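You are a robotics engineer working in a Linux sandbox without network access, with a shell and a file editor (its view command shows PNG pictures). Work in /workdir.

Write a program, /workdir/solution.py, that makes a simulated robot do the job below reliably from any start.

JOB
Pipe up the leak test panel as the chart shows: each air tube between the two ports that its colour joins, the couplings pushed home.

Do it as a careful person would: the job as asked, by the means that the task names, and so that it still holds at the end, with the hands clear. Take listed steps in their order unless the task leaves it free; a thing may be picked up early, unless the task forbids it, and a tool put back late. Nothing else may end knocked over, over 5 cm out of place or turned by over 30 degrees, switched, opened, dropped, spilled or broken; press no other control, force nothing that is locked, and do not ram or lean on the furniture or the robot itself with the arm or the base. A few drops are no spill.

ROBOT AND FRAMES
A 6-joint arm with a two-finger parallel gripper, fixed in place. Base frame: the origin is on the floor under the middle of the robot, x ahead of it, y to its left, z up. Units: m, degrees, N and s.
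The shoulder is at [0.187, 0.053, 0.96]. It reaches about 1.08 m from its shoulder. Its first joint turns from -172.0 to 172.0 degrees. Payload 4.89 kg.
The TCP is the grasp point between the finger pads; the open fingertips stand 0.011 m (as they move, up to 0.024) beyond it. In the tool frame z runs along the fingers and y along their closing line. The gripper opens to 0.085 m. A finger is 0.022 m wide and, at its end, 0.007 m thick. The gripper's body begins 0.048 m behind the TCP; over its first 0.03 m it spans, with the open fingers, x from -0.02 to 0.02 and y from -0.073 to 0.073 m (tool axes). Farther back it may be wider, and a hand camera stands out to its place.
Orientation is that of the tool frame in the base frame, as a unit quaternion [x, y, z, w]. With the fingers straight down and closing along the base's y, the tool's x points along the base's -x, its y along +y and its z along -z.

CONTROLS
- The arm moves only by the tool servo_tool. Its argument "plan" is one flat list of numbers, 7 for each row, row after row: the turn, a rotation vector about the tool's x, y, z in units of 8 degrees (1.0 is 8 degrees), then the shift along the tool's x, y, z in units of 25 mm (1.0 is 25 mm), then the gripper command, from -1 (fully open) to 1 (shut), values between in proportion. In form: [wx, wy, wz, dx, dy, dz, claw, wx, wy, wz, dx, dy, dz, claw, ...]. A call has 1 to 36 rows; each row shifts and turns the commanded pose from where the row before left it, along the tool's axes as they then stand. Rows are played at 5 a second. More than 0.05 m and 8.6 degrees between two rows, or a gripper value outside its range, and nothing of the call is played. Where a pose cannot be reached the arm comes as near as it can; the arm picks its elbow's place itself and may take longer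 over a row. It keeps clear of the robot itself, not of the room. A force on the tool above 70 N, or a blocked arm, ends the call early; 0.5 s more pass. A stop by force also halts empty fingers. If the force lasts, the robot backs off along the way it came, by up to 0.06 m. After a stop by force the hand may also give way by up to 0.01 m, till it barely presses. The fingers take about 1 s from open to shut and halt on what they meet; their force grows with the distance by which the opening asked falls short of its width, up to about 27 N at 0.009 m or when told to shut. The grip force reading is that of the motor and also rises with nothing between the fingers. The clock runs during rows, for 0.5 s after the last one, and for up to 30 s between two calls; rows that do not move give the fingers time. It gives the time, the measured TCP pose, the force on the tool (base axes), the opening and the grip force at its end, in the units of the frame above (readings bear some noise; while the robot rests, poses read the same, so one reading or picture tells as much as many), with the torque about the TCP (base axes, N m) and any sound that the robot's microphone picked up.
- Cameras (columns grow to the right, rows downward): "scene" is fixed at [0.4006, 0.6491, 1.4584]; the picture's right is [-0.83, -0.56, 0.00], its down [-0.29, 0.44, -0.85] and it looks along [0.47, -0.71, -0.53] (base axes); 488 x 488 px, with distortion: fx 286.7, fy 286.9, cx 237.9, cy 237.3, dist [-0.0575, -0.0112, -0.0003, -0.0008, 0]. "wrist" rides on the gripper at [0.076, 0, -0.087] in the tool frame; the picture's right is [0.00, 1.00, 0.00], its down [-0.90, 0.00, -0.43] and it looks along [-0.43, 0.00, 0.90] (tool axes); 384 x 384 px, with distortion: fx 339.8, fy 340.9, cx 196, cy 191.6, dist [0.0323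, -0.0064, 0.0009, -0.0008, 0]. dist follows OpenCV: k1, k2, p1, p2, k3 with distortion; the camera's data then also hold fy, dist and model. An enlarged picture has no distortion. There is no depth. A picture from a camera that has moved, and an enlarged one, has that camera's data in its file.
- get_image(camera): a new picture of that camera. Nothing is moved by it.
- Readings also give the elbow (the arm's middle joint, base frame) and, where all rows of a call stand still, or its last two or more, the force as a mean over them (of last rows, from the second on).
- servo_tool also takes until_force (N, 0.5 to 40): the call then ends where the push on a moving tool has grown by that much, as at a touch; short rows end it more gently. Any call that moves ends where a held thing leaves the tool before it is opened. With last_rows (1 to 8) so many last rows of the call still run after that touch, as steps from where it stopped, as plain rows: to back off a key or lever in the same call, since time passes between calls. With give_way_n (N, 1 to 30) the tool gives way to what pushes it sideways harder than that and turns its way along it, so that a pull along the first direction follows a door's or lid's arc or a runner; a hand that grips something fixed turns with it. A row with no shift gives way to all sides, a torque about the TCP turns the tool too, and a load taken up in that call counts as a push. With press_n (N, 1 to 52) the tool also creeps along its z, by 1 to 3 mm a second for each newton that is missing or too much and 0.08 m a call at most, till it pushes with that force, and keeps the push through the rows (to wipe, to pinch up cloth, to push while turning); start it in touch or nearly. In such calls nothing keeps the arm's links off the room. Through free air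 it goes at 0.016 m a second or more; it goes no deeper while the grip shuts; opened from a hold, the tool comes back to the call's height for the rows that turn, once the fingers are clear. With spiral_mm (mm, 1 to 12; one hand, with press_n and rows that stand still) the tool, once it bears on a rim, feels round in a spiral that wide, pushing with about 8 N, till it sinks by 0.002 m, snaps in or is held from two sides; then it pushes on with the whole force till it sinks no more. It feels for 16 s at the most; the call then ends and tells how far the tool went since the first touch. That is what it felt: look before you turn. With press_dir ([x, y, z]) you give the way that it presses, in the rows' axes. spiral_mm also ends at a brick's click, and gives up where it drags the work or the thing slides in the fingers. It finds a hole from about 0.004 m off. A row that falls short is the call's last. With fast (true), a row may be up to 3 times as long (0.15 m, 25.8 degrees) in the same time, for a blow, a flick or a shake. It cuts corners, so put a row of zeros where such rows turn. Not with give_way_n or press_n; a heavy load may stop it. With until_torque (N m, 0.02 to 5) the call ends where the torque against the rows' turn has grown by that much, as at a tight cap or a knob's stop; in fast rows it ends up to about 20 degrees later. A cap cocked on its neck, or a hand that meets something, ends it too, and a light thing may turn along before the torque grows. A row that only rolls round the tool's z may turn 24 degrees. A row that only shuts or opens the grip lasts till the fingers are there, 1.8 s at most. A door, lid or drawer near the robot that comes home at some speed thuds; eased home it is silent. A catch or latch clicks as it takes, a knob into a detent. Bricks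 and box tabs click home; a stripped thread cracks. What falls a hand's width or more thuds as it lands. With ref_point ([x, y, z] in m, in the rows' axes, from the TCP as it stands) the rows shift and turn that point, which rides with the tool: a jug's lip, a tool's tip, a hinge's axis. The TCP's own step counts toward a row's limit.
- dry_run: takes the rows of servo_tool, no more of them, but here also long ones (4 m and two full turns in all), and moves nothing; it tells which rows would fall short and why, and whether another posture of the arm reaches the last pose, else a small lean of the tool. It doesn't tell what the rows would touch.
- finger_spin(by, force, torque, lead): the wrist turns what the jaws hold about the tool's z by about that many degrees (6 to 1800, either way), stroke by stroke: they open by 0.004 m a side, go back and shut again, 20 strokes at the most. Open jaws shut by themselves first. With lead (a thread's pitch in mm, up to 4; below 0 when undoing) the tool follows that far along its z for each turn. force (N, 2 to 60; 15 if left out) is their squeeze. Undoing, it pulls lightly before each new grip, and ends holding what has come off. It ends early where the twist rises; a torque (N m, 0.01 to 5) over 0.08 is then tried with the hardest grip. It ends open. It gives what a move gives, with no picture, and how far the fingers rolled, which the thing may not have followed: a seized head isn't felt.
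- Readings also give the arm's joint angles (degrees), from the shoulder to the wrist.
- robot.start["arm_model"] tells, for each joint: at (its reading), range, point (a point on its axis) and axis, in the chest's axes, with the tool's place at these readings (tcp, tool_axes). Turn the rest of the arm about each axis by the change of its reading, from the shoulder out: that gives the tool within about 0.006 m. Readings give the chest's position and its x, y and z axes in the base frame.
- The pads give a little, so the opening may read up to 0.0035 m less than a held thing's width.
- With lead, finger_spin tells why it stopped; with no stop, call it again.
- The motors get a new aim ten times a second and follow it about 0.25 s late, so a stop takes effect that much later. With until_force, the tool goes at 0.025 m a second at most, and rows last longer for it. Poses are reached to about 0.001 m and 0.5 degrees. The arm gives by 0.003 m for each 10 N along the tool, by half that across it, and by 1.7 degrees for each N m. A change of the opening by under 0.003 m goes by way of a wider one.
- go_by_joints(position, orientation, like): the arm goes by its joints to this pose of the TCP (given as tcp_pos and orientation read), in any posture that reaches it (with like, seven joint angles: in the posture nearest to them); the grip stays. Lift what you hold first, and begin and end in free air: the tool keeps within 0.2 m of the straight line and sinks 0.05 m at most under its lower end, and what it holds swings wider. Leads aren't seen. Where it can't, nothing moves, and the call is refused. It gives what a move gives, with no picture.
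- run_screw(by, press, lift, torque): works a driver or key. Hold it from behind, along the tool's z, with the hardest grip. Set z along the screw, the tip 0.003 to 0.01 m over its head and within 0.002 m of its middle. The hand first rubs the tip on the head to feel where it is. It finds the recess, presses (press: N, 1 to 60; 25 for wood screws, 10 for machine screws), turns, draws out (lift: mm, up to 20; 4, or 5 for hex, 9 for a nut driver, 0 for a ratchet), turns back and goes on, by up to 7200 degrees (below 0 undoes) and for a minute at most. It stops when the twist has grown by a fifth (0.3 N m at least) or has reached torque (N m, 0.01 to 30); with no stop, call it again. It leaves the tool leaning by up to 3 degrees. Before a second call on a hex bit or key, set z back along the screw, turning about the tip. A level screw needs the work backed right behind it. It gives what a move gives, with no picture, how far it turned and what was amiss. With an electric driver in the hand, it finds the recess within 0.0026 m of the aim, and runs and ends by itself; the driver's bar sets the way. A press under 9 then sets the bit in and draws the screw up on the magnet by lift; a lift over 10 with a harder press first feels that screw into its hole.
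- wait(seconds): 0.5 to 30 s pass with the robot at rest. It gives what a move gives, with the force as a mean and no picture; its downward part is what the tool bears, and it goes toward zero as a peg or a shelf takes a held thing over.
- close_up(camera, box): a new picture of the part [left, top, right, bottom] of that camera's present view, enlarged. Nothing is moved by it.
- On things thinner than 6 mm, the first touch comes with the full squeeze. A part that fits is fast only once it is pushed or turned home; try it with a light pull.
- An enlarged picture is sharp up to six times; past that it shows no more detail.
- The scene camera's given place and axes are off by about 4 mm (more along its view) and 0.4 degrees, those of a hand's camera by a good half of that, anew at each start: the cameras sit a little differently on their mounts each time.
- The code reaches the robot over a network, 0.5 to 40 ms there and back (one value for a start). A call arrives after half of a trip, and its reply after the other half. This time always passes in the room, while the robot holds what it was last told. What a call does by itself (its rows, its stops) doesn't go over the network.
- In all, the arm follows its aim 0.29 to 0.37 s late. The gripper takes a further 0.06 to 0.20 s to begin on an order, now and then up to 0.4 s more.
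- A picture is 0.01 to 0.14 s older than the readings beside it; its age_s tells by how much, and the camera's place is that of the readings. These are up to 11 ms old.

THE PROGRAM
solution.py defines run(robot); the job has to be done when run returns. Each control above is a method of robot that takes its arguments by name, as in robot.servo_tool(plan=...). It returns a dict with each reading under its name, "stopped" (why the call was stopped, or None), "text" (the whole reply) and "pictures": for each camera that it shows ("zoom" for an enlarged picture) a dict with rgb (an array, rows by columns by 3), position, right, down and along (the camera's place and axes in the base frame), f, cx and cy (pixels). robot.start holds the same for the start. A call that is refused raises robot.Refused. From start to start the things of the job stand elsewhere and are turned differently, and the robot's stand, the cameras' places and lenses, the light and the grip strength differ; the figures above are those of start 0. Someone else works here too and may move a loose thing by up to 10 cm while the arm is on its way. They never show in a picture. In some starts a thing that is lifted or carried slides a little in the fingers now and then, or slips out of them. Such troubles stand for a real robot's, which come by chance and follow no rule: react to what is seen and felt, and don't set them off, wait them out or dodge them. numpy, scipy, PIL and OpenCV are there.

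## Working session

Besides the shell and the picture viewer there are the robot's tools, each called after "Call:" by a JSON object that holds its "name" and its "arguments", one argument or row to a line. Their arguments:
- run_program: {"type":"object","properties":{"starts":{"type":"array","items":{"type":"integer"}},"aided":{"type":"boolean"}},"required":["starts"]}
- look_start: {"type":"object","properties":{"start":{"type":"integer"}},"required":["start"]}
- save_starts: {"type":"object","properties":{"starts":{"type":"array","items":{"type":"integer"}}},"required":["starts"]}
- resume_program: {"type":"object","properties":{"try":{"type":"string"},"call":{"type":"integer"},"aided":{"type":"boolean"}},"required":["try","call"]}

Start 0 reads:
time_s: 0.0
tcp_pos: [0.369, -0.3907, 1.1478]
orientation: [0.0, 1.0, 0.0, 0.0]
force: [0.6, -0.7, -0.1]
wrist_torque: [0.01, -0.02, 0.0]
finger_gap: 0.0853
grasp_force: 0.0
joint angles: [-67.3, -1.6, 0.0, 90.9, 89.3, 90.0, -67.3]
elbow: [0.0632, 0.0148, 1.3856]
chest position: [0.0001, -0.0002, 0.9601]
chest axes: [[1.0, 0.0, 0.0], [0.0, 1.0, 0.0], [0.0, 0.0, 1.0]]
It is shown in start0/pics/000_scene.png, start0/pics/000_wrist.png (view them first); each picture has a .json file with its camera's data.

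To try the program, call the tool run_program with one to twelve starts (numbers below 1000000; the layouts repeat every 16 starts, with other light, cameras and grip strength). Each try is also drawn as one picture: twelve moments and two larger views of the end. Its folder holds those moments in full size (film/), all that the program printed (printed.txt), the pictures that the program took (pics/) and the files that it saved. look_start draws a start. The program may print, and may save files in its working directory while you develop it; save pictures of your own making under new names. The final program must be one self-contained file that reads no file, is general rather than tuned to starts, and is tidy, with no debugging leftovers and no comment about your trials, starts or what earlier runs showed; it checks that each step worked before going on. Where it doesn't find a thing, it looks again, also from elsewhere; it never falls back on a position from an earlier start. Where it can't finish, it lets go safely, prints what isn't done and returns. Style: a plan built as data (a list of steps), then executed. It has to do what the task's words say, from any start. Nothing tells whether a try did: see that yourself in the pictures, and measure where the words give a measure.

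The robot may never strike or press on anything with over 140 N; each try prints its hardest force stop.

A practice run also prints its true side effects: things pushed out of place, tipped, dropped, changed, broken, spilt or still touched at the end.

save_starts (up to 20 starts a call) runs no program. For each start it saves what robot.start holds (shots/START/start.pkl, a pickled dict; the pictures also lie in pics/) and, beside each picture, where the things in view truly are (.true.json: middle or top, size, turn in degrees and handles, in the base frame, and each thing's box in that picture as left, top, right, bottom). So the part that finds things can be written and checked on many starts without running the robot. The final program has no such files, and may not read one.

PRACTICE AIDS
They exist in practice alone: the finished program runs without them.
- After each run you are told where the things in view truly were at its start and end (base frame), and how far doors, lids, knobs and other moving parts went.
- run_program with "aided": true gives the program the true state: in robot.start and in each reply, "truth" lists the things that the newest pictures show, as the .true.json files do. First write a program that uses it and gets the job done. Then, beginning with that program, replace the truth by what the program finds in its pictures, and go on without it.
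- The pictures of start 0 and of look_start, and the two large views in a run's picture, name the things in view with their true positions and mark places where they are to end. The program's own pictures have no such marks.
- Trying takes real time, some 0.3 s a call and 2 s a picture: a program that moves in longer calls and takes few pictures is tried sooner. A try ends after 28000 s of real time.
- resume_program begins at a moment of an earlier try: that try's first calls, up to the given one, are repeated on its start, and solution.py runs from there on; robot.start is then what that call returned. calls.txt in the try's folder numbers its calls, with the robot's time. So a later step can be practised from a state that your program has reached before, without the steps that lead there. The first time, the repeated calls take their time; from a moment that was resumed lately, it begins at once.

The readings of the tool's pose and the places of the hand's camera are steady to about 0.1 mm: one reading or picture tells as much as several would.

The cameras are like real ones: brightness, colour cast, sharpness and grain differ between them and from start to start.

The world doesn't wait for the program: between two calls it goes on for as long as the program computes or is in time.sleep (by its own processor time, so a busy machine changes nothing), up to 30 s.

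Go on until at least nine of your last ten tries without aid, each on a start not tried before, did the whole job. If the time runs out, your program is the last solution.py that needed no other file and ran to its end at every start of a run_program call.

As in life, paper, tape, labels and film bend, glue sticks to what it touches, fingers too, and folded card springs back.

```bash
cd /workdir; ls -laR . | head -50; cat start0/pics/*.json; nproc; free -g; python3 -c "import cv2, numpy, scipy; print(cv2.__version__, numpy.__version__, scipy.__version__)"; pip list 2>/dev/null
```

```text
.:
total 16
drwxr-xr-x  4 agent agent 4096 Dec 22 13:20 .
drwxr-xr-x 22 root  root  4096 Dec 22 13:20 ..
drwxr-xr-x  2 agent agent 4096 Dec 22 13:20 pics
drwxr-xr-x  3 agent agent 4096 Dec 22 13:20 start0

./pics:
total 8
drwxr-xr-x 2 agent agent 4096 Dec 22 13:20 .
drwxr-xr-x 4 agent agent 4096 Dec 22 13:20 ..

./start0:
total 12
drwxr-xr-x 3 agent agent 4096 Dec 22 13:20 .
drwxr-xr-x 4 agent agent 4096 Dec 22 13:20 ..
drwxr-xr-x 2 agent agent 4096 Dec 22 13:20 pics

./start0/pics:
total 516
drwxr-xr-x 2 agent agent   4096 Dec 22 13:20 .
drwxr-xr-x 3 agent agent   4096 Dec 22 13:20 ..
-rw-r--r-- 1 agent agent    279 Jan  1  1970 000_scene.json
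-rw-r--r-- 1 agent agent 320297 Jan  1  1970 000_scene.png
-rw-r--r-- 1 agent agent    274 Jan  1  1970 000_wrist.json
-rw-r--r-- 1 agent agent 187120 Jan  1  1970 000_wrist.png
{"position": [0.4006, 0.6491, 1.4584], "right": [-0.8305, -0.557, 0.0], "down": [-0.2937, 0.4379, -0.8497], "along": [0.4733, -0.7057, -0.5272], "f": 286.7, "cx": 237.9, "cy": 237.3, "fy": 286.9, "dist": [-0.0575, -0.0112, -0.0003, -0.0008, 0], "model": "radial", "age_s": 0.048}{"position": [0.2931, -0.3906, 1.2358], "right": [0.0009, 1.0, 0.0003], "down": [0.9024, -0.0009, 0.431], "along": [0.431, -0.0001, -0.9024], "f": 339.8, "cx": 196.0, "cy": 191.6, "fy": 340.9, "dist": [0.0323, -0.0064, 0.0009, -0.0008, 0], "model": "radial", "age_s": 0.033}2
               total        used        free      shared  buff/cache   available
Mem:               3           0           3           0           0           3
Swap:              0           0           0
4.12.0 2.3.5 1.16.1
```

View /workdir/start0/pics/000_scene.png

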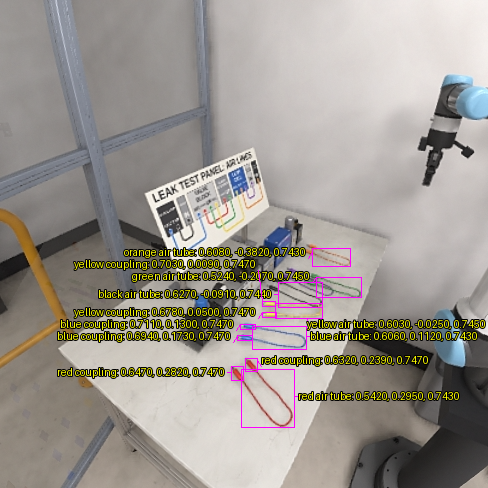

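View /workdir/start0/pics/000_wrist.png

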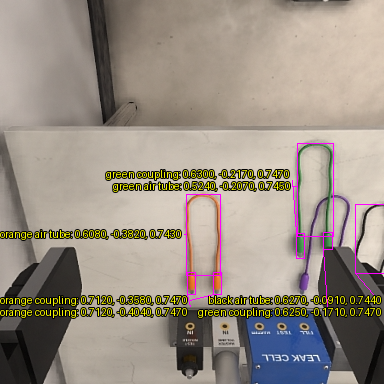

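Call:
{"name": "save_starts", "arguments": {
  "starts": [0,1,2,3,4,5,6,7,8,9,10,11,12,13,14,15]
}}

```text
shots/0: start.pkl, pics/000_scene.true.json, pics/000_wrist.true.json
shots/1: start.pkl, pics/000_scene.true.json, pics/000_wrist.true.json
shots/2: start.pkl, pics/000_scene.true.json, pics/000_wrist.true.json
shots/3: start.pkl, pics/000_scene.true.json, pics/000_wrist.true.json
shots/4: start.pkl, pics/000_scene.true.json, pics/000_wrist.true.json
shots/5: start.pkl, pics/000_scene.true.json, pics/000_wrist.true.json
shots/6: start.pkl, pics/000_scene.true.json, pics/000_wrist.true.json
shots/7: start.pkl, pics/000_scene.true.json, pics/000_wrist.true.json
shots/8: start.pkl, pics/000_scene.true.json, pics/000_wrist.true.json
shots/9: start.pkl, pics/000_scene.true.json, pics/000_wrist.true.json
shots/10: start.pkl, pics/000_scene.true.json, pics/000_wrist.true.json
shots/11: start.pkl, pics/000_scene.true.json, pics/000_wrist.true.json
shots/12: start.pkl, pics/000_scene.true.json, pics/000_wrist.true.json
shots/13: start.pkl, pics/000_scene.true.json, pics/000_wrist.true.json
shots/14: start.pkl, pics/000_scene.true.json, pics/000_wrist.true.json
shots/15: start.pkl, pics/000_scene.true.json, pics/000_wrist.true.json
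```

```bash
cd /workdir; ls -R shots | head -30; cat shots/0/pics/*.true.json; python3 -c "
import pickle
d=pickle.load(open('shots/0/start.pkl','rb'))
for k,v in d.items():
    if k=='pictures':
        for c,p in v.items(): print(c,{a:(b if a!='rgb' else b.shape) for a,b in p.items()})
    else: print(k,v)
"
```

```text
shots:
0
1
10
11
12
13
14
15
2
3
4
5
6
7
8
9

shots/0:
pics
start.pkl

shots/0/pics:
000_scene.json
000_scene.png
000_scene.true.json
000_wrist.json
000_wrist.png
000_wrist.true.json

{"time_s": 0.0, "things": [{"name": "blue air tube", "centre": [0.606, 0.112, 0.743], "corners": [[0.692, 0.122, 0.747], [0.675, 0.165, 0.747], [0.536, 0.101, 0.742], [0.548, 0.07, 0.742]], "top_z": 0.747, "box": [252, 326, 306, 349]}, {"name": "blue coupling", "centre": [0.694, 0.173, 0.747], "size": [0.014, 0.014, 0.045], "yaw": -68.0, "tilt": 90, "foot_top_z": [0.74, 0.754], "box": [237, 335, 252, 340]}, {"name": "blue coupling", "centre": [0.711, 0.13, 0.747], "size": [0.014, 0.014, 0.045], "yaw": -68.0, "tilt": 90, "foot_top_z": [0.74, 0.754], "box": [240, 324, 255, 329]}, {"name": "black air tube", "centre": [0.627, -0.091, 0.744], "corners": [[0.712, -0.115, 0.747], [0.71, -0.069, 0.747], [0.561, -0.071, 0.745], [0.562, -0.112, 0.742]], "top_z": 0.747, "box": [278, 282, 322, 307]}, {"name": "red air tube", "centre": [0.542, 0.295, 0.743], "corners": [[0.628, 0.289, 0.747], [0.488, 0.334, 0.742], [0.475, 0.3, 0.742], [0.612, 0.246, 0.747]], "top_z": 0.747, "box": [241, 369, 294, 427]}, {"name": "red coupling", "centre": [0.647, 0.282, 0.747], "size": [0.014, 0.014, 0.045], "yaw": -110.0, "tilt": 90, "foot_top_z": [0.74, 0.754], "box": [231, 366, 243, 380]}, {"name": "red coupling", "centre": [0.632, 0.239, 0.747], "size": [0.014, 0.014, 0.045], "yaw": -110.0, "tilt":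 90, "foot_top_z": [0.74, 0.754], "box": [245, 358, 257, 371]}, {"name": "green air tube", "centre": [0.524, -0.207, 0.745], "corners": [[0.61, -0.22, 0.747], [0.605, -0.175, 0.747], [0.454, -0.199, 0.746], [0.46, -0.235, 0.742]], "top_z": 0.747, "box": [316, 277, 361, 297]}, {"name": "green coupling", "centre": [0.625, -0.171, 0.747], "size": [0.014, 0.014, 0.045], "yaw": -80.0, "tilt": 90, "foot_top_z": [0.739, 0.755]}, {"name": "green coupling", "centre": [0.63, -0.217, 0.747], "size": [0.014, 0.014, 0.045], "yaw": -83.0, "tilt": 90, "foot_top_z": [0.739, 0.755]}, {"name": "yellow air tube", "centre": [0.603, -0.025, 0.745], "corners": [[0.685, -0.001, 0.747], [0.661, 0.039, 0.747], [0.539, -0.048, 0.749], [0.558, -0.076, 0.748]], "top_z": 0.75, "box": [275, 303, 322, 318]}, {"name": "yellow coupling", "centre": [0.678, 0.05, 0.747], "size": [0.014, 0.014, 0.045], "yaw": -57.0, "tilt": 90, "foot_top_z": [0.74, 0.754], "box": [262, 312, 276, 317]}, {"name": "yellow coupling", "centre": [0.703, 0.009, 0.747], "size": [0.014, 0.014, 0.045], "yaw": -61.0, "tilt": 90, "foot_top_z": [0.739, 0.755], "box": [262, 301, 275, 306]}, {"name": "orange air tube", "centre": [0.608, -0.382, 0.743], "corners": [[0.692, -0.404, 0.747], [0.691, -0.358, 0.747], [0.541, -0.368, 0.742], [0.543, -0.402, 0.742]], "top_z": 0.747, "box": [312, 248, 350, 266]}, {"name": "orange coupling", "centre": [0.712, -0.358, 0.747], "size": [0.014, 0.014, 0.045], "yaw": -90.0, "tilt": 90, "foot_top_z": [0.74, 0.754]}, {"name": "orange coupling", "centre": [0.712, -0.404, 0.747], "size": [0.014, 0.014, 0.045], "yaw": -90.0, "tilt": 90, "foot_top_z": [0.74, 0.754]}]}{"time_s": 0.0, "things": [{"name": "blue air tube", "centre": [0.606, 0.112, 0.743], "corners": [[0.692, 0.122, 0.747], [0.675, 0.165, 0.747],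 [0.536, 0.101, 0.742], [0.548, 0.07, 0.742]], "top_z": 0.747}, {"name": "blue coupling", "centre": [0.694, 0.173, 0.747], "size": [0.014, 0.014, 0.045], "yaw": -68.0, "tilt": 90, "foot_top_z": [0.74, 0.754]}, {"name": "blue coupling", "centre": [0.711, 0.13, 0.747], "size": [0.014, 0.014, 0.045], "yaw": -68.0, "tilt": 90, "foot_top_z": [0.74, 0.754]}, {"name": "black air tube", "centre": [0.627, -0.091, 0.744], "corners": [[0.712, -0.115, 0.747], [0.71, -0.069, 0.747], [0.561, -0.071, 0.745], [0.562, -0.112, 0.742]], "top_z": 0.747, "box": [355, 204, 392, 273]}, {"name": "red air tube", "centre": [0.542, 0.295, 0.743], "corners": [[0.628, 0.289, 0.747], [0.488, 0.334, 0.742], [0.475, 0.3, 0.742], [0.612, 0.246, 0.747]], "top_z": 0.747}, {"name": "red coupling", "centre": [0.647, 0.282, 0.747], "size": [0.014, 0.014, 0.045], "yaw": -110.0, "tilt": 90, "foot_top_z": [0.74, 0.754]}, {"name": "red coupling", "centre": [0.632, 0.239, 0.747], "size": [0.014, 0.014, 0.045], "yaw": -110.0, "tilt": 90, "foot_top_z": [0.74, 0.754]}, {"name": "green air tube", "centre": [0.524, -0.207, 0.745], "corners": [[0.61, -0.22, 0.747], [0.605, -0.175, 0.747], [0.454, -0.199, 0.746], [0.46, -0.235, 0.742]], "top_z": 0.747, "box": [297, 143, 333, 236]}, {"name": "green coupling", "centre": [0.625, -0.171, 0.747], "size": [0.014, 0.014, 0.045], "yaw": -80.0, "tilt": 90, "foot_top_z": [0.739, 0.755], "box": [323, 232, 332, 249]}, {"name": "green coupling", "centre": [0.63, -0.217, 0.747], "size": [0.014, 0.014, 0.045], "yaw": -83.0, "tilt": 90, "foot_top_z": [0.739, 0.755], "box": [296, 233, 304, 258]}, {"name": "yellow air tube", "centre": [0.603, -0.025, 0.745], "corners": [[0.685, -0.001, 0.747], [0.661, 0.039, 0.747], [0.539, -0.048, 0.749], [0.558, -0.076, 0.748]], "top_z": 0.75}, {"name":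 "yellow coupling", "centre": [0.678, 0.05, 0.747], "size": [0.014, 0.014, 0.045], "yaw": -57.0, "tilt": 90, "foot_top_z": [0.74, 0.754]}, {"name": "yellow coupling", "centre": [0.703, 0.009, 0.747], "size": [0.014, 0.014, 0.045], "yaw": -61.0, "tilt": 90, "foot_top_z": [0.739, 0.755]}, {"name": "orange air tube", "centre": [0.608, -0.382, 0.743], "corners": [[0.692, -0.404, 0.747], [0.691, -0.358, 0.747], [0.541, -0.368, 0.742], [0.543, -0.402, 0.742]], "top_z": 0.747, "box": [186, 194, 220, 275]}, {"name": "orange coupling", "centre": [0.712, -0.358, 0.747], "size": [0.014, 0.014, 0.045], "yaw": -90.0, "tilt": 90, "foot_top_z": [0.74, 0.754], "box": [213, 272, 221, 294]}, {"name": "orange coupling", "centre": [0.712, -0.404, 0.747], "size": [0.014, 0.014, 0.045], "yaw": -90.0, "tilt": 90, "foot_top_z": [0.74, 0.754], "box": [187, 272, 195, 294]}]}stopped None
text time_s: 0.0
tcp_pos: [0.369, -0.3907, 1.1478]
orientation: [0.0, 1.0, 0.0, 0.0]
force: [0.6, -0.7, -0.1]
wrist_torque: [0.01, -0.02, 0.0]
finger_gap: 0.0853
grasp_force: 0.0
joint angles: [-67.3, -1.6, 0.0, 90.9, 89.3, 90.0, -67.3]
elbow: [0.0632, 0.0148, 1.3856]
chest position: [0.0001, -0.0002, 0.9601]
chest axes: [[1.0, 0.0, 0.0], [0.0, 1.0, 0.0], [0.0, 0.0, 1.0]]
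time_s 0.0
tcp_pos [0.369, -0.3907, 1.1478]
orientation [0.0, 1.0, 0.0, 0.0]
force [0.6, -0.7, -0.1]
wrist_torque [0.01, -0.02, 0.0]
finger_gap 0.0853
grasp_force 0.0
joint angles [-67.3, -1.6, 0.0, 90.9, 89.3, 90.0, -67.3]
elbow [0.0632, 0.0148, 1.3856]
chest position [0.0001, -0.0002, 0.9601]
chest axes [[1.0, 0.0, 0.0], [0.0, 1.0, 0.0], [0.0, 0.0, 1.0]]
scene {'position': array([0.4006, 0.6491, 1.4584]), 'right': array([-0.8305, -0.557 ,  0.    ]), 'down': array([-0.2937,  0.4379, -0.8497]), 'along': array([ 0.4733, -0.7057, -0.5272]), 'f': 286.7, 'cx': 237.9, 'cy': 237.3, 'fy': 286.9, 'dist': array([-0.0575, -0.0112, -0.0003, -0.0008,  0.    ]), 'model': 'radial', 'age_s': 0.048, 'rgb': (488, 488, 3)}
wrist {'position': array([ 0.2931, -0.3906,  1.2358]), 'right': array([9.e-04, 1.e+00, 3.e-04]), 'down': array([ 9.024e-01, -9.000e-04,  4.310e-01]), 'along': array([ 4.310e-01, -1.000e-04, -9.024e-01]), 'f': 339.8, 'cx': 196.0, 'cy': 191.6, 'fy': 340.9, 'dist': array([ 0.0323, -0.0064,  0.0009, -0.0008,  0.    ]), 'model': 'radial', 'age_s': 0.033, 'rgb': (384, 384, 3)}
arm_model {'at': [-67.26, -1.62, 0.0, 90.87, 89.25, 90.0, -67.25], 'range': [[-170.0, 170.0], [-95.0, 112.0], [0.0, 0.0], [2.0, 164.0], [-66.0, 273.0], [-170.0, 170.0], [-175.0, 175.0]], 'point': [[0.06, 0.0, 0.0], [0.1873, 0.0534, 0.0], [0.1873, 0.0534, 0.0], [0.0618, 0.0138, 0.4248], [0.2134, -0.3477, 0.43], [0.3305, -0.2986, 0.43], [0.3691, -0.3908, 0.33]], 'axis': [[0.0, 0.0, 1.0], [0.9222, 0.3866, 0.0], [0.0, 0.0, 0.0], [0.9222, 0.3866, 0.0], [-0.9222, -0.3866, 0.0], [-0.3866, 0.9222, 0.0], [0.0, 0.0, -1.0]], 'slides': [False, False, False, False, False, False, False], 'tcp': [0.3691, -0.3908, 0.1879], 'tool_axes': [[-1.0, 0.0, 0.0], [0.0, 1.0, 0.0], [0.0, 0.0, -1.0]]}
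```

```bash
cd /workdir; mkdir -p view; cat > mont.py <<'E'
import pickle, numpy as np, cv2
for cam in ['scene','wrist']:
    ims=[]
    for s in range(16):
        d=pickle.load(open(f'shots/{s}/start.pkl','rb'))
        im=d['pictures'][cam]['rgb'][...,::-1].copy()
        cv2.putText(im,str(s),(5,20),0,0.7,(0,0,255),2)
        ims.append(im)
        if cam=='scene': 
            p=d['pictures']['wrist']
            print(s,d['tcp_pos'],d['orientation'],d['chest position'],d['pictures']['scene']['position'],d['pictures']['scene']['f'],im.shape,p['f'],p['rgb'].shape,d['joint angles'])
    h=max(i.shape[0] for i in ims); w=max(i.shape[1] for i in ims)
    ims=[cv2.copyMakeBorder(i,0,h-i.shape[0],0,w-i.shape[1],0) for i in ims]
    cv2.imwrite(f'view/{cam}.png',np.vstack([np.hstack(ims[i*4:i*4+4]) for i in range(4)]))
E
python3 mont.py
```

```text
0 [0.369, -0.3907, 1.1478] [0.0, 1.0, 0.0, 0.0] [0.0001, -0.0002, 0.9601] [0.4006 0.6491 1.4584] 286.7 (488, 488, 3) 339.8 (384, 384, 3) [-67.3, -1.6, 0.0, 90.9, 89.3, 90.0, -67.3]
1 [0.4324, 0.3832, 1.0895] [0.0, 1.0, 0.0, 0.0] [0.0, 0.0, 0.9599] [ 0.0508 -0.4993  1.2984] 291.0 (488, 488, 3) 339.8 (384, 384, 3) [31.3, 3.9, 0.0, 93.8, 97.7, 90.0, 31.3]
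2 [0.5514, -0.1008, 1.0825] [0.0, 1.0, 0.0, 0.0] [-0.0001, -0.0, 0.96] [0.2209 0.6492 1.4585] 285.8 (488, 488, 3) 339.8 (384, 384, 3) [-27.1, -0.5, 0.0, 99.4, 98.9, 90.0, -27.1]
3 [0.3948, -0.3593, 1.0733] [0.0, 1.0, 0.0, 0.0] [0.0, -0.0001, 0.9601] [0.0504 0.6489 1.2985] 286.6 (488, 488, 3) 339.8 (384, 384, 3) [-62.9, -1.8, 0.0, 102.0, 100.2, 90.0, -62.9]
4 [0.6002, 0.0073, 1.1506] [0.0, 1.0, 0.0, 0.0] [0.0001, -0.0, 0.9599] [ 0.2205 -0.4992  1.4583] 284.8 (488, 488, 3) 339.8 (384, 384, 3) [-13.6, 4.2, 0.0, 84.5, 88.7, 90.0, -13.6]
5 [0.5476, -0.1195, 1.1437] [0.0, 1.0, 0.0, 0.0] [-0.0, -0.0001, 0.96] [ 0.4005 -0.4993  1.4581] 298.5 (488, 488, 3) 339.8 (384, 384, 3) [-29.3, -1.1, 0.0, 91.0, 89.9, 90.0, -29.2]
6 [0.527, 0.1903, 1.0726] [0.0, 1.0, 0.0, 0.0] [0.0, 0.0, 0.96] [ 0.0506 -0.4996  1.4581] 289.6 (488, 488, 3) 339.8 (384, 384, 3) [6.8, 0.1, 0.0, 100.3, 100.4, 90.0, 6.8]
7 [0.5594, 0.0364, 1.1124] [0.0, 1.0, 0.0, 0.001] [0.0001, -0.0001, 0.9599] [0.2204 0.4991 1.2984] 285.8 (488, 488, 3) 339.8 (384, 384, 3) [-11.3, -1.1, 0.0, 95.6, 94.5, 90.0, -11.3]
8 [0.3603, 0.4074, 1.0972] [0.0, 1.0, 0.0, 0.0] [0.0, 0.0, 0.9599] [0.4009 0.4972 1.4556] 286.0 (488, 488, 3) 339.8 (384, 384, 3) [38.3, -0.2, 0.0, 96.9, 96.7, 90.0, 38.3]
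9 [0.533, -0.1745, 1.1304] [0.001, 1.0, 0.0, 0.001] [-0.0, 0.0, 0.9601] [0.0509 0.4992 1.4585] 284.5 (488, 488, 3) 339.8 (384, 384, 3) [-35.7, -0.9, 0.0, 92.7, 92.0, 90.0, -35.6]
10 [0.5603, -0.0071, 1.1037] [0.0, 1.0, 0.0, 0.0] [-0.0001, -0.0002, 0.9598] [0.0509 0.4997 1.2982] 286.9 (488, 488, 3) 339.8 (384, 384, 3) [-16.3, -1.0, 0.0, 96.8, 95.7, 90.0, -16.3]
11 [0.534, -0.2557, 1.0509] [0.0, 1.0, 0.0, 0.0] [-0.0001, 0.0, 0.9601] [0.051  0.6493 1.2987] 293.3 (488, 488, 3) 339.8 (384, 384, 3) [-42.7, 5.4, 0.0, 97.9, 103.3, 90.0, -42.7]
12 [0.3182, 0.3772, 1.1246] [0.0, 1.0, 0.0, 0.0] [0.0001, -0.0001, 0.96] [0.3999 0.4991 1.2982] 284.4 (488, 488, 3) 339.8 (384, 384, 3) [38.6, -7.4, 0.0, 99.6, 92.2, 90.0, 38.6]
13 [0.3159, -0.3072, 1.0747] [-0.001, 1.0, -0.001, 0.0] [0.0001, 0.0, 0.96] [ 0.4003 -0.4991  1.2983] 286.7 (488, 488, 3) 339.8 (384, 384, 3) [-69.7, -15.2, 0.0, 113.1, 97.9, 90.1, -69.8]
14 [0.5467, -0.2345, 1.1235] [0.0, 1.0, -0.001, 0.0] [-0.0001, 0.0001, 0.9601] [0.4003 0.6489 1.2986] 294.3 (488, 488, 3) 339.8 (384, 384, 3) [-40.1, 4.3, 0.0, 88.4, 92.8, 90.0, -40.1]
15 [0.4706, 0.3042, 1.1448] [0.0, 1.0, 0.001, 0.0] [-0.0, 0.0001, 0.9598] [ 0.4004 -0.4992  1.4582] 303.0 (488, 488, 3) 339.8 (384, 384, 3) [21.3, 0.2, 0.0, 89.6, 89.7, 89.9, 21.3]
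```

View /workdir/view/scene.png

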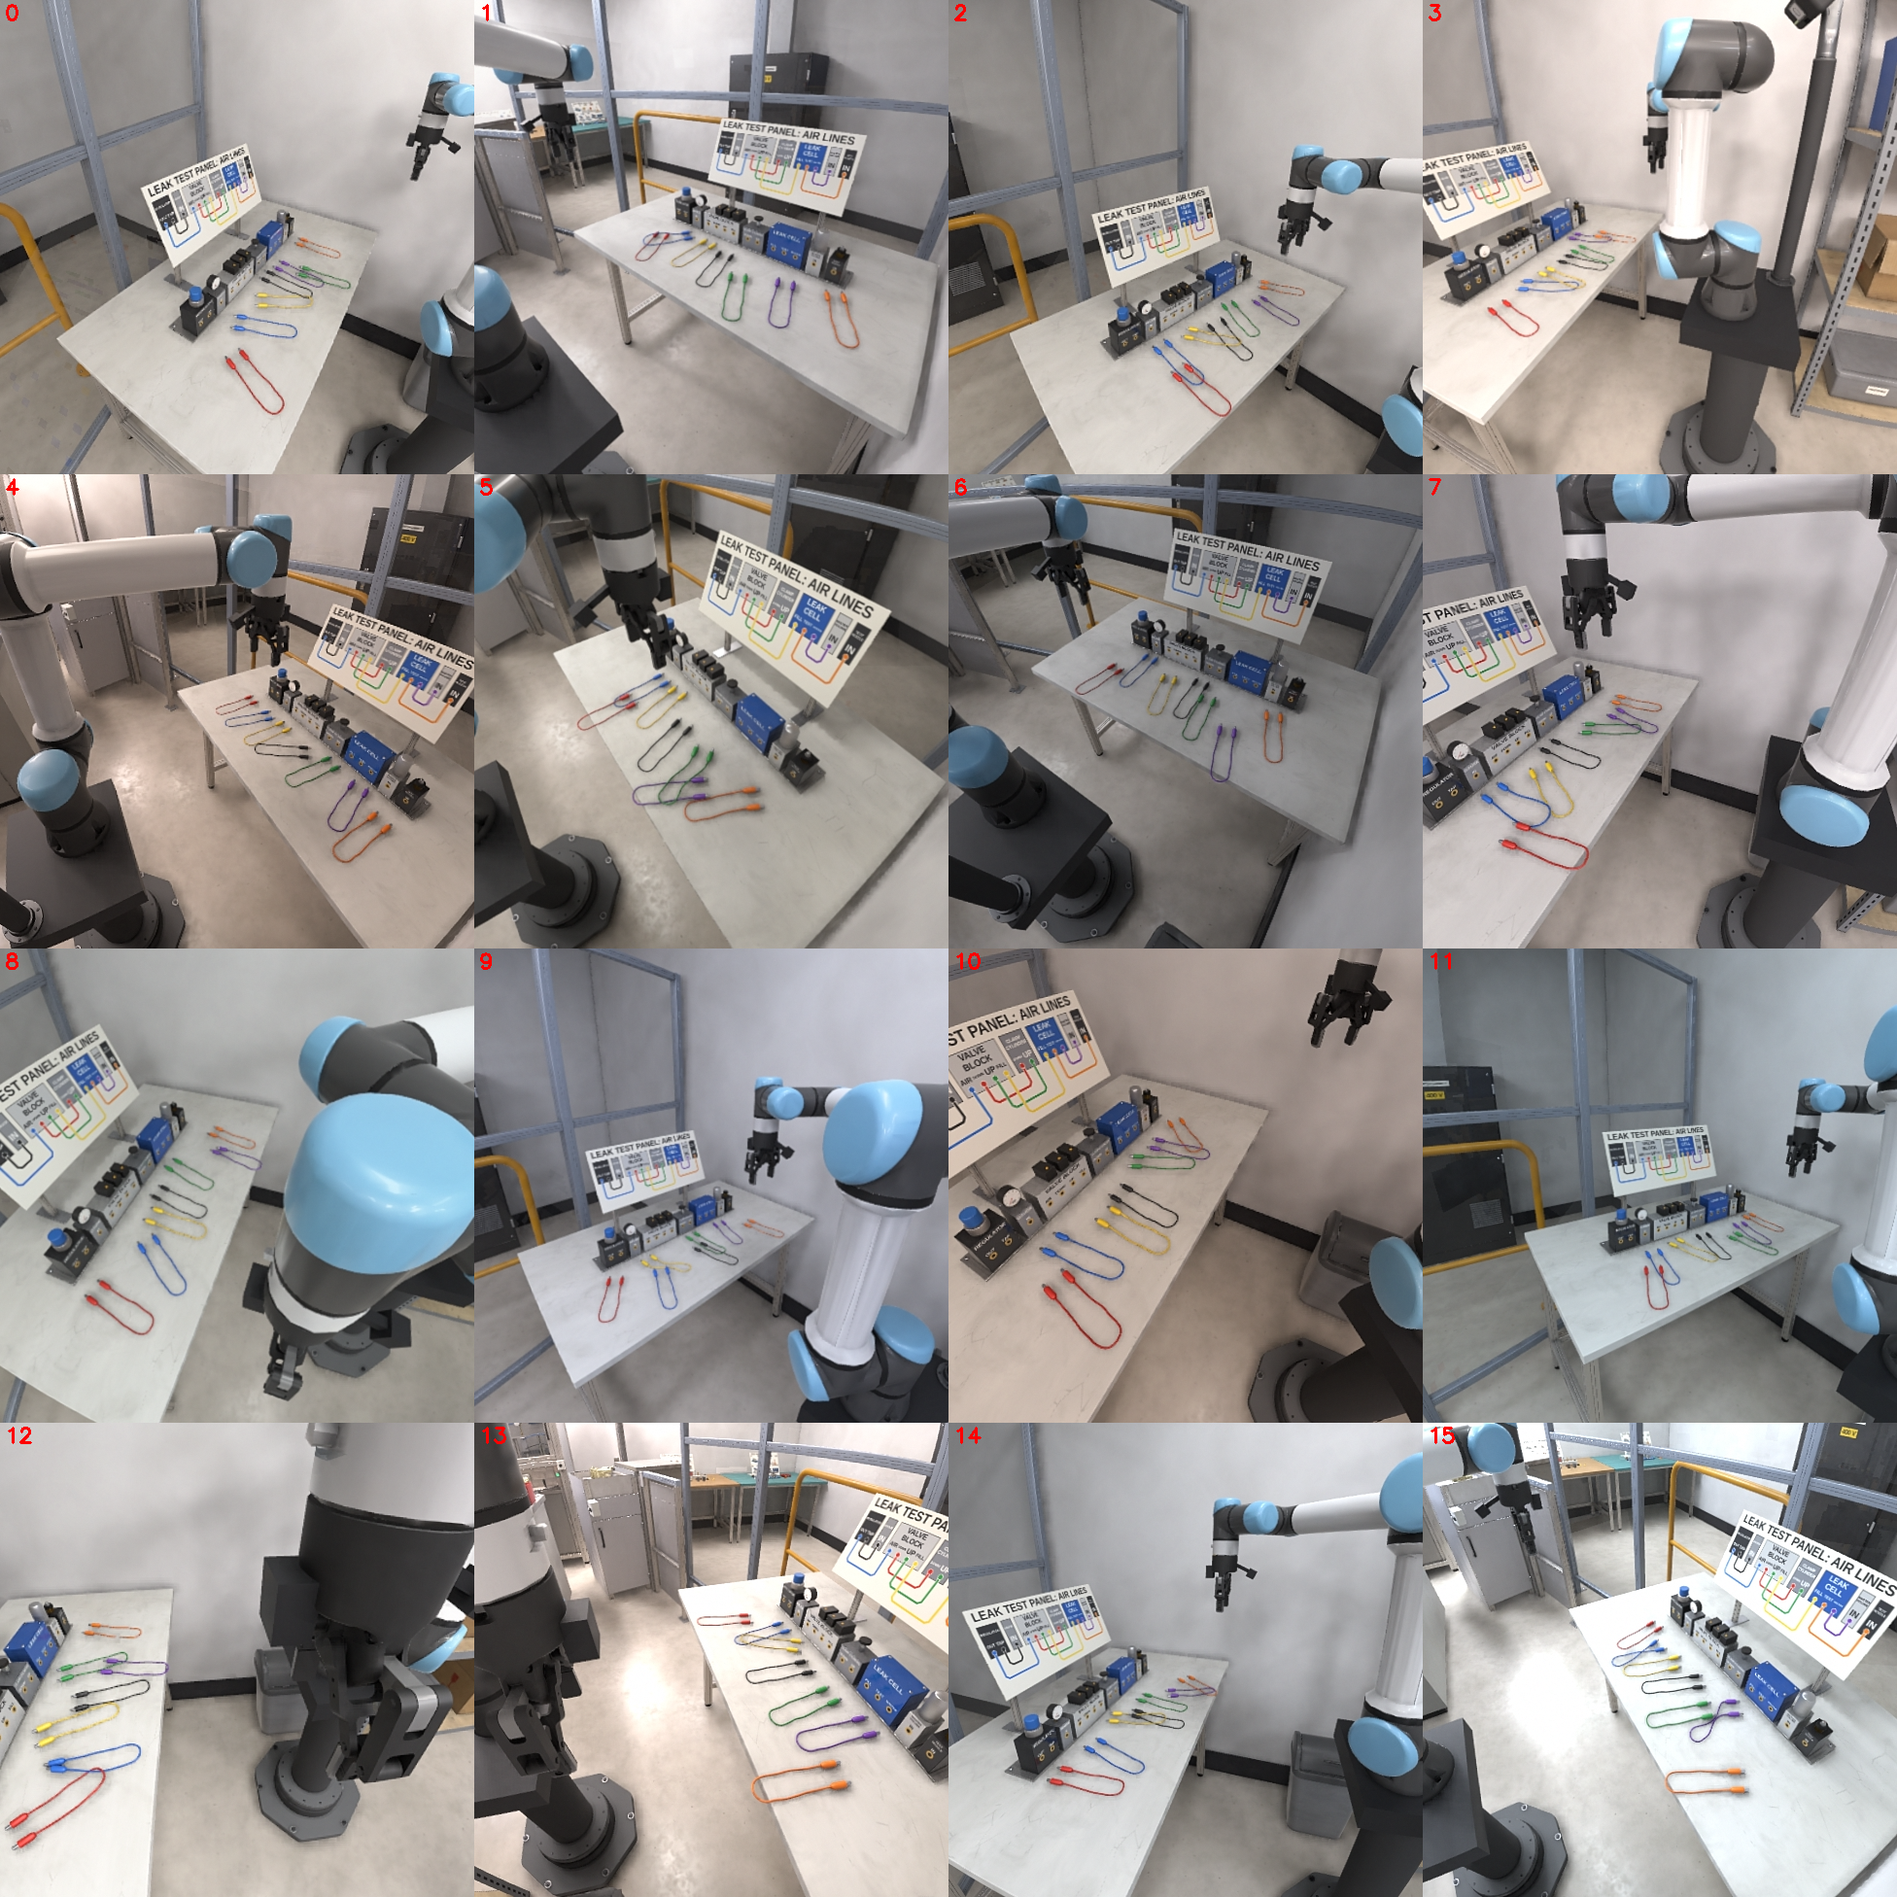

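View /workdir/view/wrist.png

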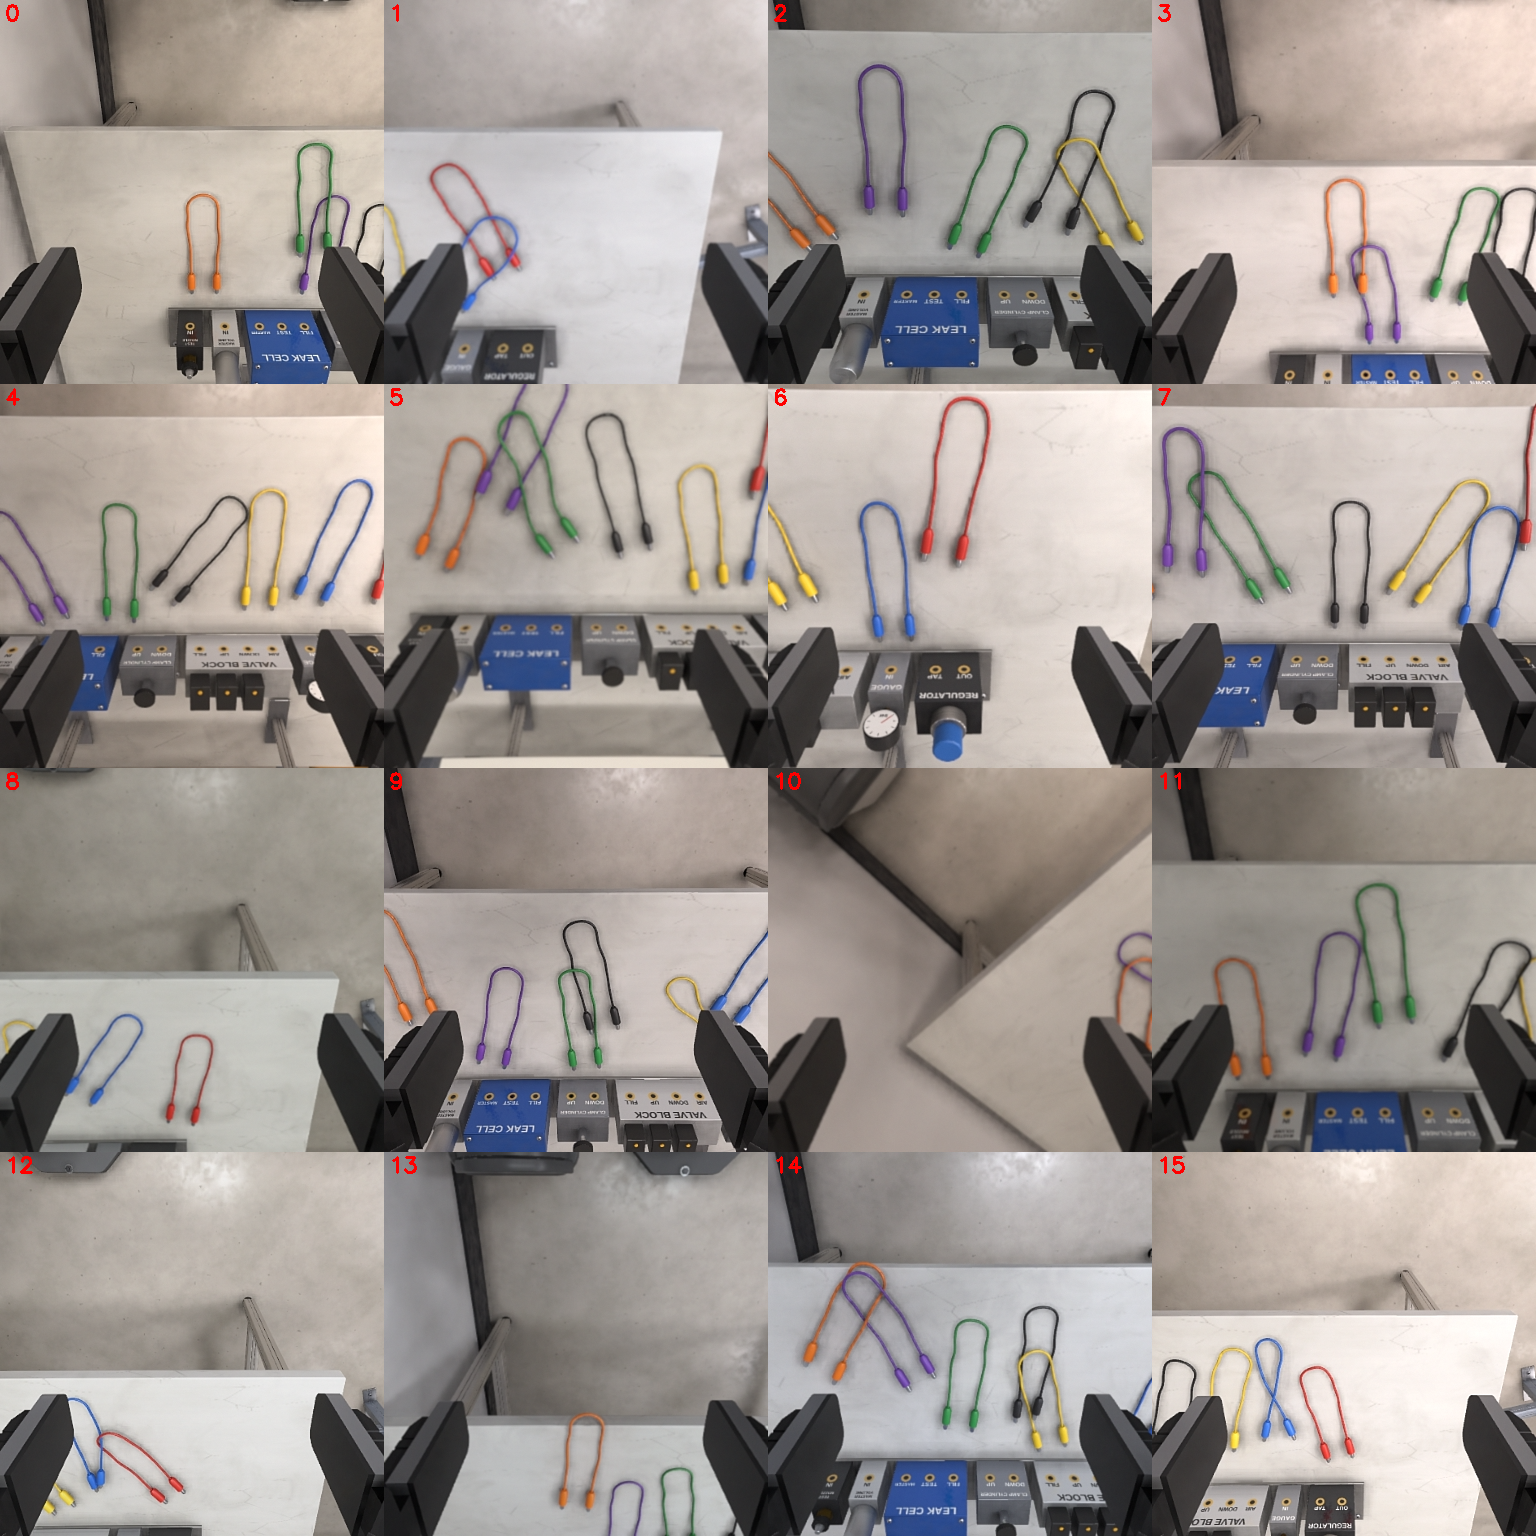

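```bash
cd /workdir; python3 -c "
import json
names=set()
for s in range(16):
    d=json.load(open(f'shots/{s}/pics/000_scene.true.json'))
    print(s, list(d.keys()), [(t['name'][:3],t['centre'][:2],t.get('yaw')) for t in d['things'] if 'coupling' in t['name']][::2], set(t['centre'][2] for t in d['things'] if 'coupling' in t['name']))
    for t in d['things']:
        if t['name'] not in names and 'coupling' not in t['name'] and 'tube' not in t['name']: print(t)
        names.add(t['name'])
print(names)
"
```

```text
0 ['time_s', 'things'] [('blu', [0.694, 0.173], -68.0), ('red', [0.647, 0.282], -110.0), ('gre', [0.625, -0.171], -80.0), ('yel', [0.678, 0.05], -57.0), ('ora', [0.712, -0.358], -90.0)] {0.747}
1 ['time_s', 'things'] [('blu', [0.767, 0.196], -122.0), ('bla', [0.74, -0.04], -78.0), ('red', [0.697, 0.237], -68.0), ('gre', [0.674, -0.142], -62.0), ('yel', [0.757, 0.054], -92.0)] {0.747}
2 ['time_s', 'things'] [('blu', [0.768, 0.265], -90.0), ('bla', [0.725, 0.056], -100.0), ('red', [0.651, 0.282], -88.0), ('gre', [0.766, -0.071], -109.0), ('yel', [0.743, 0.151], -56.0)] {0.747}
3 ['time_s', 'things'] [('blu', [0.705, 0.101], -71.0), ('red', [0.711, 0.219], -104.0), ('gre', [0.691, -0.179], -100.0), ('ora', [0.675, -0.338], -90.0), ('pur', [0.775, -0.279], -87.0)] {0.747}
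4 ['time_s', 'things'] [('blu', [0.794, 0.221], -105.0), ('bla', [0.797, -0.019], -128.0), ('red', [0.79, 0.303], -91.0), ('gre', [0.822, -0.144], -95.0), ('yel', [0.802, 0.088], -91.0)] {0.747}
5 ['time_s', 'things'] [('blu', [0.698, 0.196], -89.0), ('bla', [0.639, -0.014], -73.0), ('red', [0.562, 0.176], -91.0), ('gre', [0.629, -0.13], -57.0), ('yel', [0.705, 0.111], -76.0)] {0.747}
6 ['time_s', 'things'] [('blu', [0.732, 0.118], -88.0), ('bla', [0.715, -0.127], -86.0), ('red', [0.614, 0.193], -101.0), ('gre', [0.655, -0.187], -82.0), ('yel', [0.667, -0.014], -74.0)] {0.747}
7 ['time_s', 'things'] [('blu', [0.779, 0.266], -95.0), ('bla', [0.773, 0.064], -91.0), ('red', [0.634, 0.331], -83.0), ('gre', [0.711, -0.058], -65.0), ('yel', [0.736, 0.15], -119.0)] {0.747}
8 ['time_s', 'things'] [('blu', [0.76, 0.231], -123.0), ('bla', [0.81, 0.057], -100.0), ('red', [0.808, 0.404], -100.0), ('yel', [0.781, 0.146], -92.0)] {0.747}
9 ['time_s', 'things'] [('blu', [0.787, 0.092], -114.0), ('bla', [0.791, -0.115], -77.0), ('gre', [0.875, -0.142], -84.0), ('ora', [0.773, -0.417], -80.0), ('pur', [0.877, -0.306], -105.0)] {0.747}
10 ['time_s', 'things'] [('blu', [0.452, 0.693], -39.0), ('bla', [0.571, 0.524], -50.0), ('red', [0.354, 0.688], -56.0), ('gre', [0.68, 0.45], -18.0), ('yel', [0.5, 0.565], -48.0)] {0.747}
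11 ['time_s', 'things'] [('blu', [0.794, 0.131], -102.0), ('red', [0.725, 0.232], -117.0), ('gre', [0.724, -0.17], -79.0), ('yel', [0.812, 0.062], -73.0), ('ora', [0.825, -0.378], -89.0)] {0.747}
12 ['time_s', 'things'] [('blu', [0.741, 0.202], -98.0), ('bla', [0.737, 0.039], -76.0), ('red', [0.76, 0.343], -54.0), ('gre', [0.809, -0.071], -69.0), ('yel', [0.792, 0.133], -62.0)] {0.747}
13 ['time_s', 'things'] [('blu', [0.864, 0.209], -83.0), ('bla', [0.841, 0.01], -94.0), ('red', [0.774, 0.292], -103.0), ('gre', [0.839, -0.103], -82.0), ('yel', [0.88, 0.102], -118.0)] {0.747}
14 ['time_s', 'things'] [('blu', [0.861, 0.086], -105.0), ('bla', [0.812, -0.114], -98.0), ('red', [0.87, 0.223], -84.0), ('gre', [0.837, -0.218], -97.0), ('yel', [0.869, -0.062], -77.0)] {0.747}
15 ['time_s', 'things'] [('blu', [0.792, 0.204], 108.0), ('bla', [0.833, -0.003], -111.0), ('red', [0.835, 0.311], -77.0), ('gre', [0.792, -0.106], -107.0), ('yel', [0.818, 0.102], -101.0)] {0.747}
{'green air tube', 'green coupling', 'orange air tube', 'yellow air tube', 'purple air tube', 'red coupling', 'purple coupling', 'black air tube', 'blue coupling', 'red air tube', 'yellow coupling', 'black coupling', 'orange coupling', 'blue air tube'}
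```

Call:
{"name": "look_start", "arguments": {
  "start": 10
}}

```text
time_s: 0.0
tcp_pos: [0.5603, -0.0071, 1.1037]
orientation: [0.0, 1.0, 0.0, 0.0]
force: [0.2, 0.6, -0.9]
wrist_torque: [0.02, -0.01, -0.01]
finger_gap: 0.085
grasp_force: 0.0
joint angles: [-16.3, -1.0, 0.0, 96.8, 95.7, 90.0, -16.3]
elbow: [0.0566, 0.0104, 1.3828]
chest position: [-0.0001, -0.0002, 0.9598]
chest axes: [[1.0, 0.0, 0.0], [0.0, 1.0, 0.0], [0.0, 0.0, 1.0]]
pictures: runs/002_start10/pics/000_scene.png, runs/002_start10/pics/000_wrist.png
```

```bash
cd /workdir; mkdir -p dev; cat > dev/base.py <<'E'
import numpy as np, cv2, pickle, time
from scipy.spatial.transform import Rotation as Rot
np.set_printoptions(precision=4,suppress=True,linewidth=200)
DOWN=Rot.from_quat([0,1,0,0]).as_matrix()
def toolR(yaw,pitch=0):
    return Rot.from_euler('z',yaw,degrees=True).as_matrix()@Rot.from_euler('y',-pitch,degrees=True).as_matrix()@DOWN
def claw(gap): return float(np.clip(1-2*gap/0.085,-1,1))
class Arm:
    def __init__(s,robot):
        s.r=robot; s.n=0; s.take(robot.start); s.claw=-1 if robot.start['finger_gap']>0.08 else (1 if robot.start['grasp_force']>5 else claw(robot.start['finger_gap']))
    def take(s,o):
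        s.o=o; s.p=np.array(o['tcp_pos']); s.R=Rot.from_quat(o['orientation']).as_matrix(); return o
    def rows(s,p0,R0,p,R,c,step=0.04,turn=7.5):
        rv=Rot.from_matrix(R0.T@R).as_rotvec()
        n=int(max(1,np.ceil(np.linalg.norm(p-p0)/step),np.ceil(np.degrees(np.linalg.norm(rv))/turn)))
        out=[]
        for i in range(n):
            Ri=R0@Rot.from_rotvec(rv*i/n).as_matrix()
            out.append(list(np.degrees(rv)/n/8)+list(Ri.T@(p-p0)/n/0.025)+[c])
        return out
    def move(s,p,R=None,c=None,step=0.04,**k):
        if c is not None: s.claw=c
        R=s.R if R is None else R
        rows=s.rows(s.p,s.R,np.array(p,float),R,s.claw,step)
        for i in range(0,len(rows),36):
            o=s.take(s.r.servo_tool(plan=[float(v) for r in rows[i:i+36] for v in r],**k))
        print('move',np.array(p),'err mm',(s.p-p)*1000,'deg',np.degrees(Rot.from_matrix(s.R@R.T).as_rotvec()),'F',o['force'],'gap',o['finger_gap'],o['grasp_force'],o['stopped'],list(o.get('pictures',{})))
        return o
    def save(s,name,pic):
        pic=dict(pic); pic['tcp']=s.p; pic['R']=s.R
        pickle.dump(pic,open(name+'.pkl','wb'))
    def pic(s,name,cam='wrist'):
        o=s.r.get_image(camera=cam); s.save(name,o['pictures'][cam]); return o
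    def zoom(s,name,box,cam='wrist'):
        o=s.r.close_up(camera=cam,box=box); s.save(name,o['pictures']['zoom']); return o
E
cat dev/base.py > solution.py; cat >> solution.py <<'E'
def run(robot):
    a=Arm(robot)
    o=a.move([0.55,-0.08,1.10],toolR(0,0)); print(o['text'], o.keys())
    o=a.pic('top'); print(o['text'], o.keys())
    a.move([0.52,-0.08,1.0],toolR(0,50))
    a.pic('chart')
    o=a.zoom('chartz',[0,100,200,300]); print(o['text'], {k:(v if k!='rgb' else v.shape) for k,v in o['pictures']['zoom'].items()})
    o=a.zoom('chartz2',[0,100,384,300]); print(o['text'], {k:(v if k!='rgb' else v.shape) for k,v in o['pictures']['zoom'].items()})
    for i,y in enumerate([-0.3,-0.1,0.1]):
        a.move([0.66,y,0.83],toolR(0,40))
        a.pic('p%d'%i)
    o=a.zoom('pz',[128,128,256,256]); print(o['text'], {k:(v if k!='rgb' else v.shape) for k,v in o['pictures']['zoom'].items()})
    a.move([0.64,0.26,0.83],toolR(-20,0))
    a.pic('c')
    o=a.zoom('cz',[112,100,272,260]); print(o.get('truth'))
E
```

```text
(no output)
```

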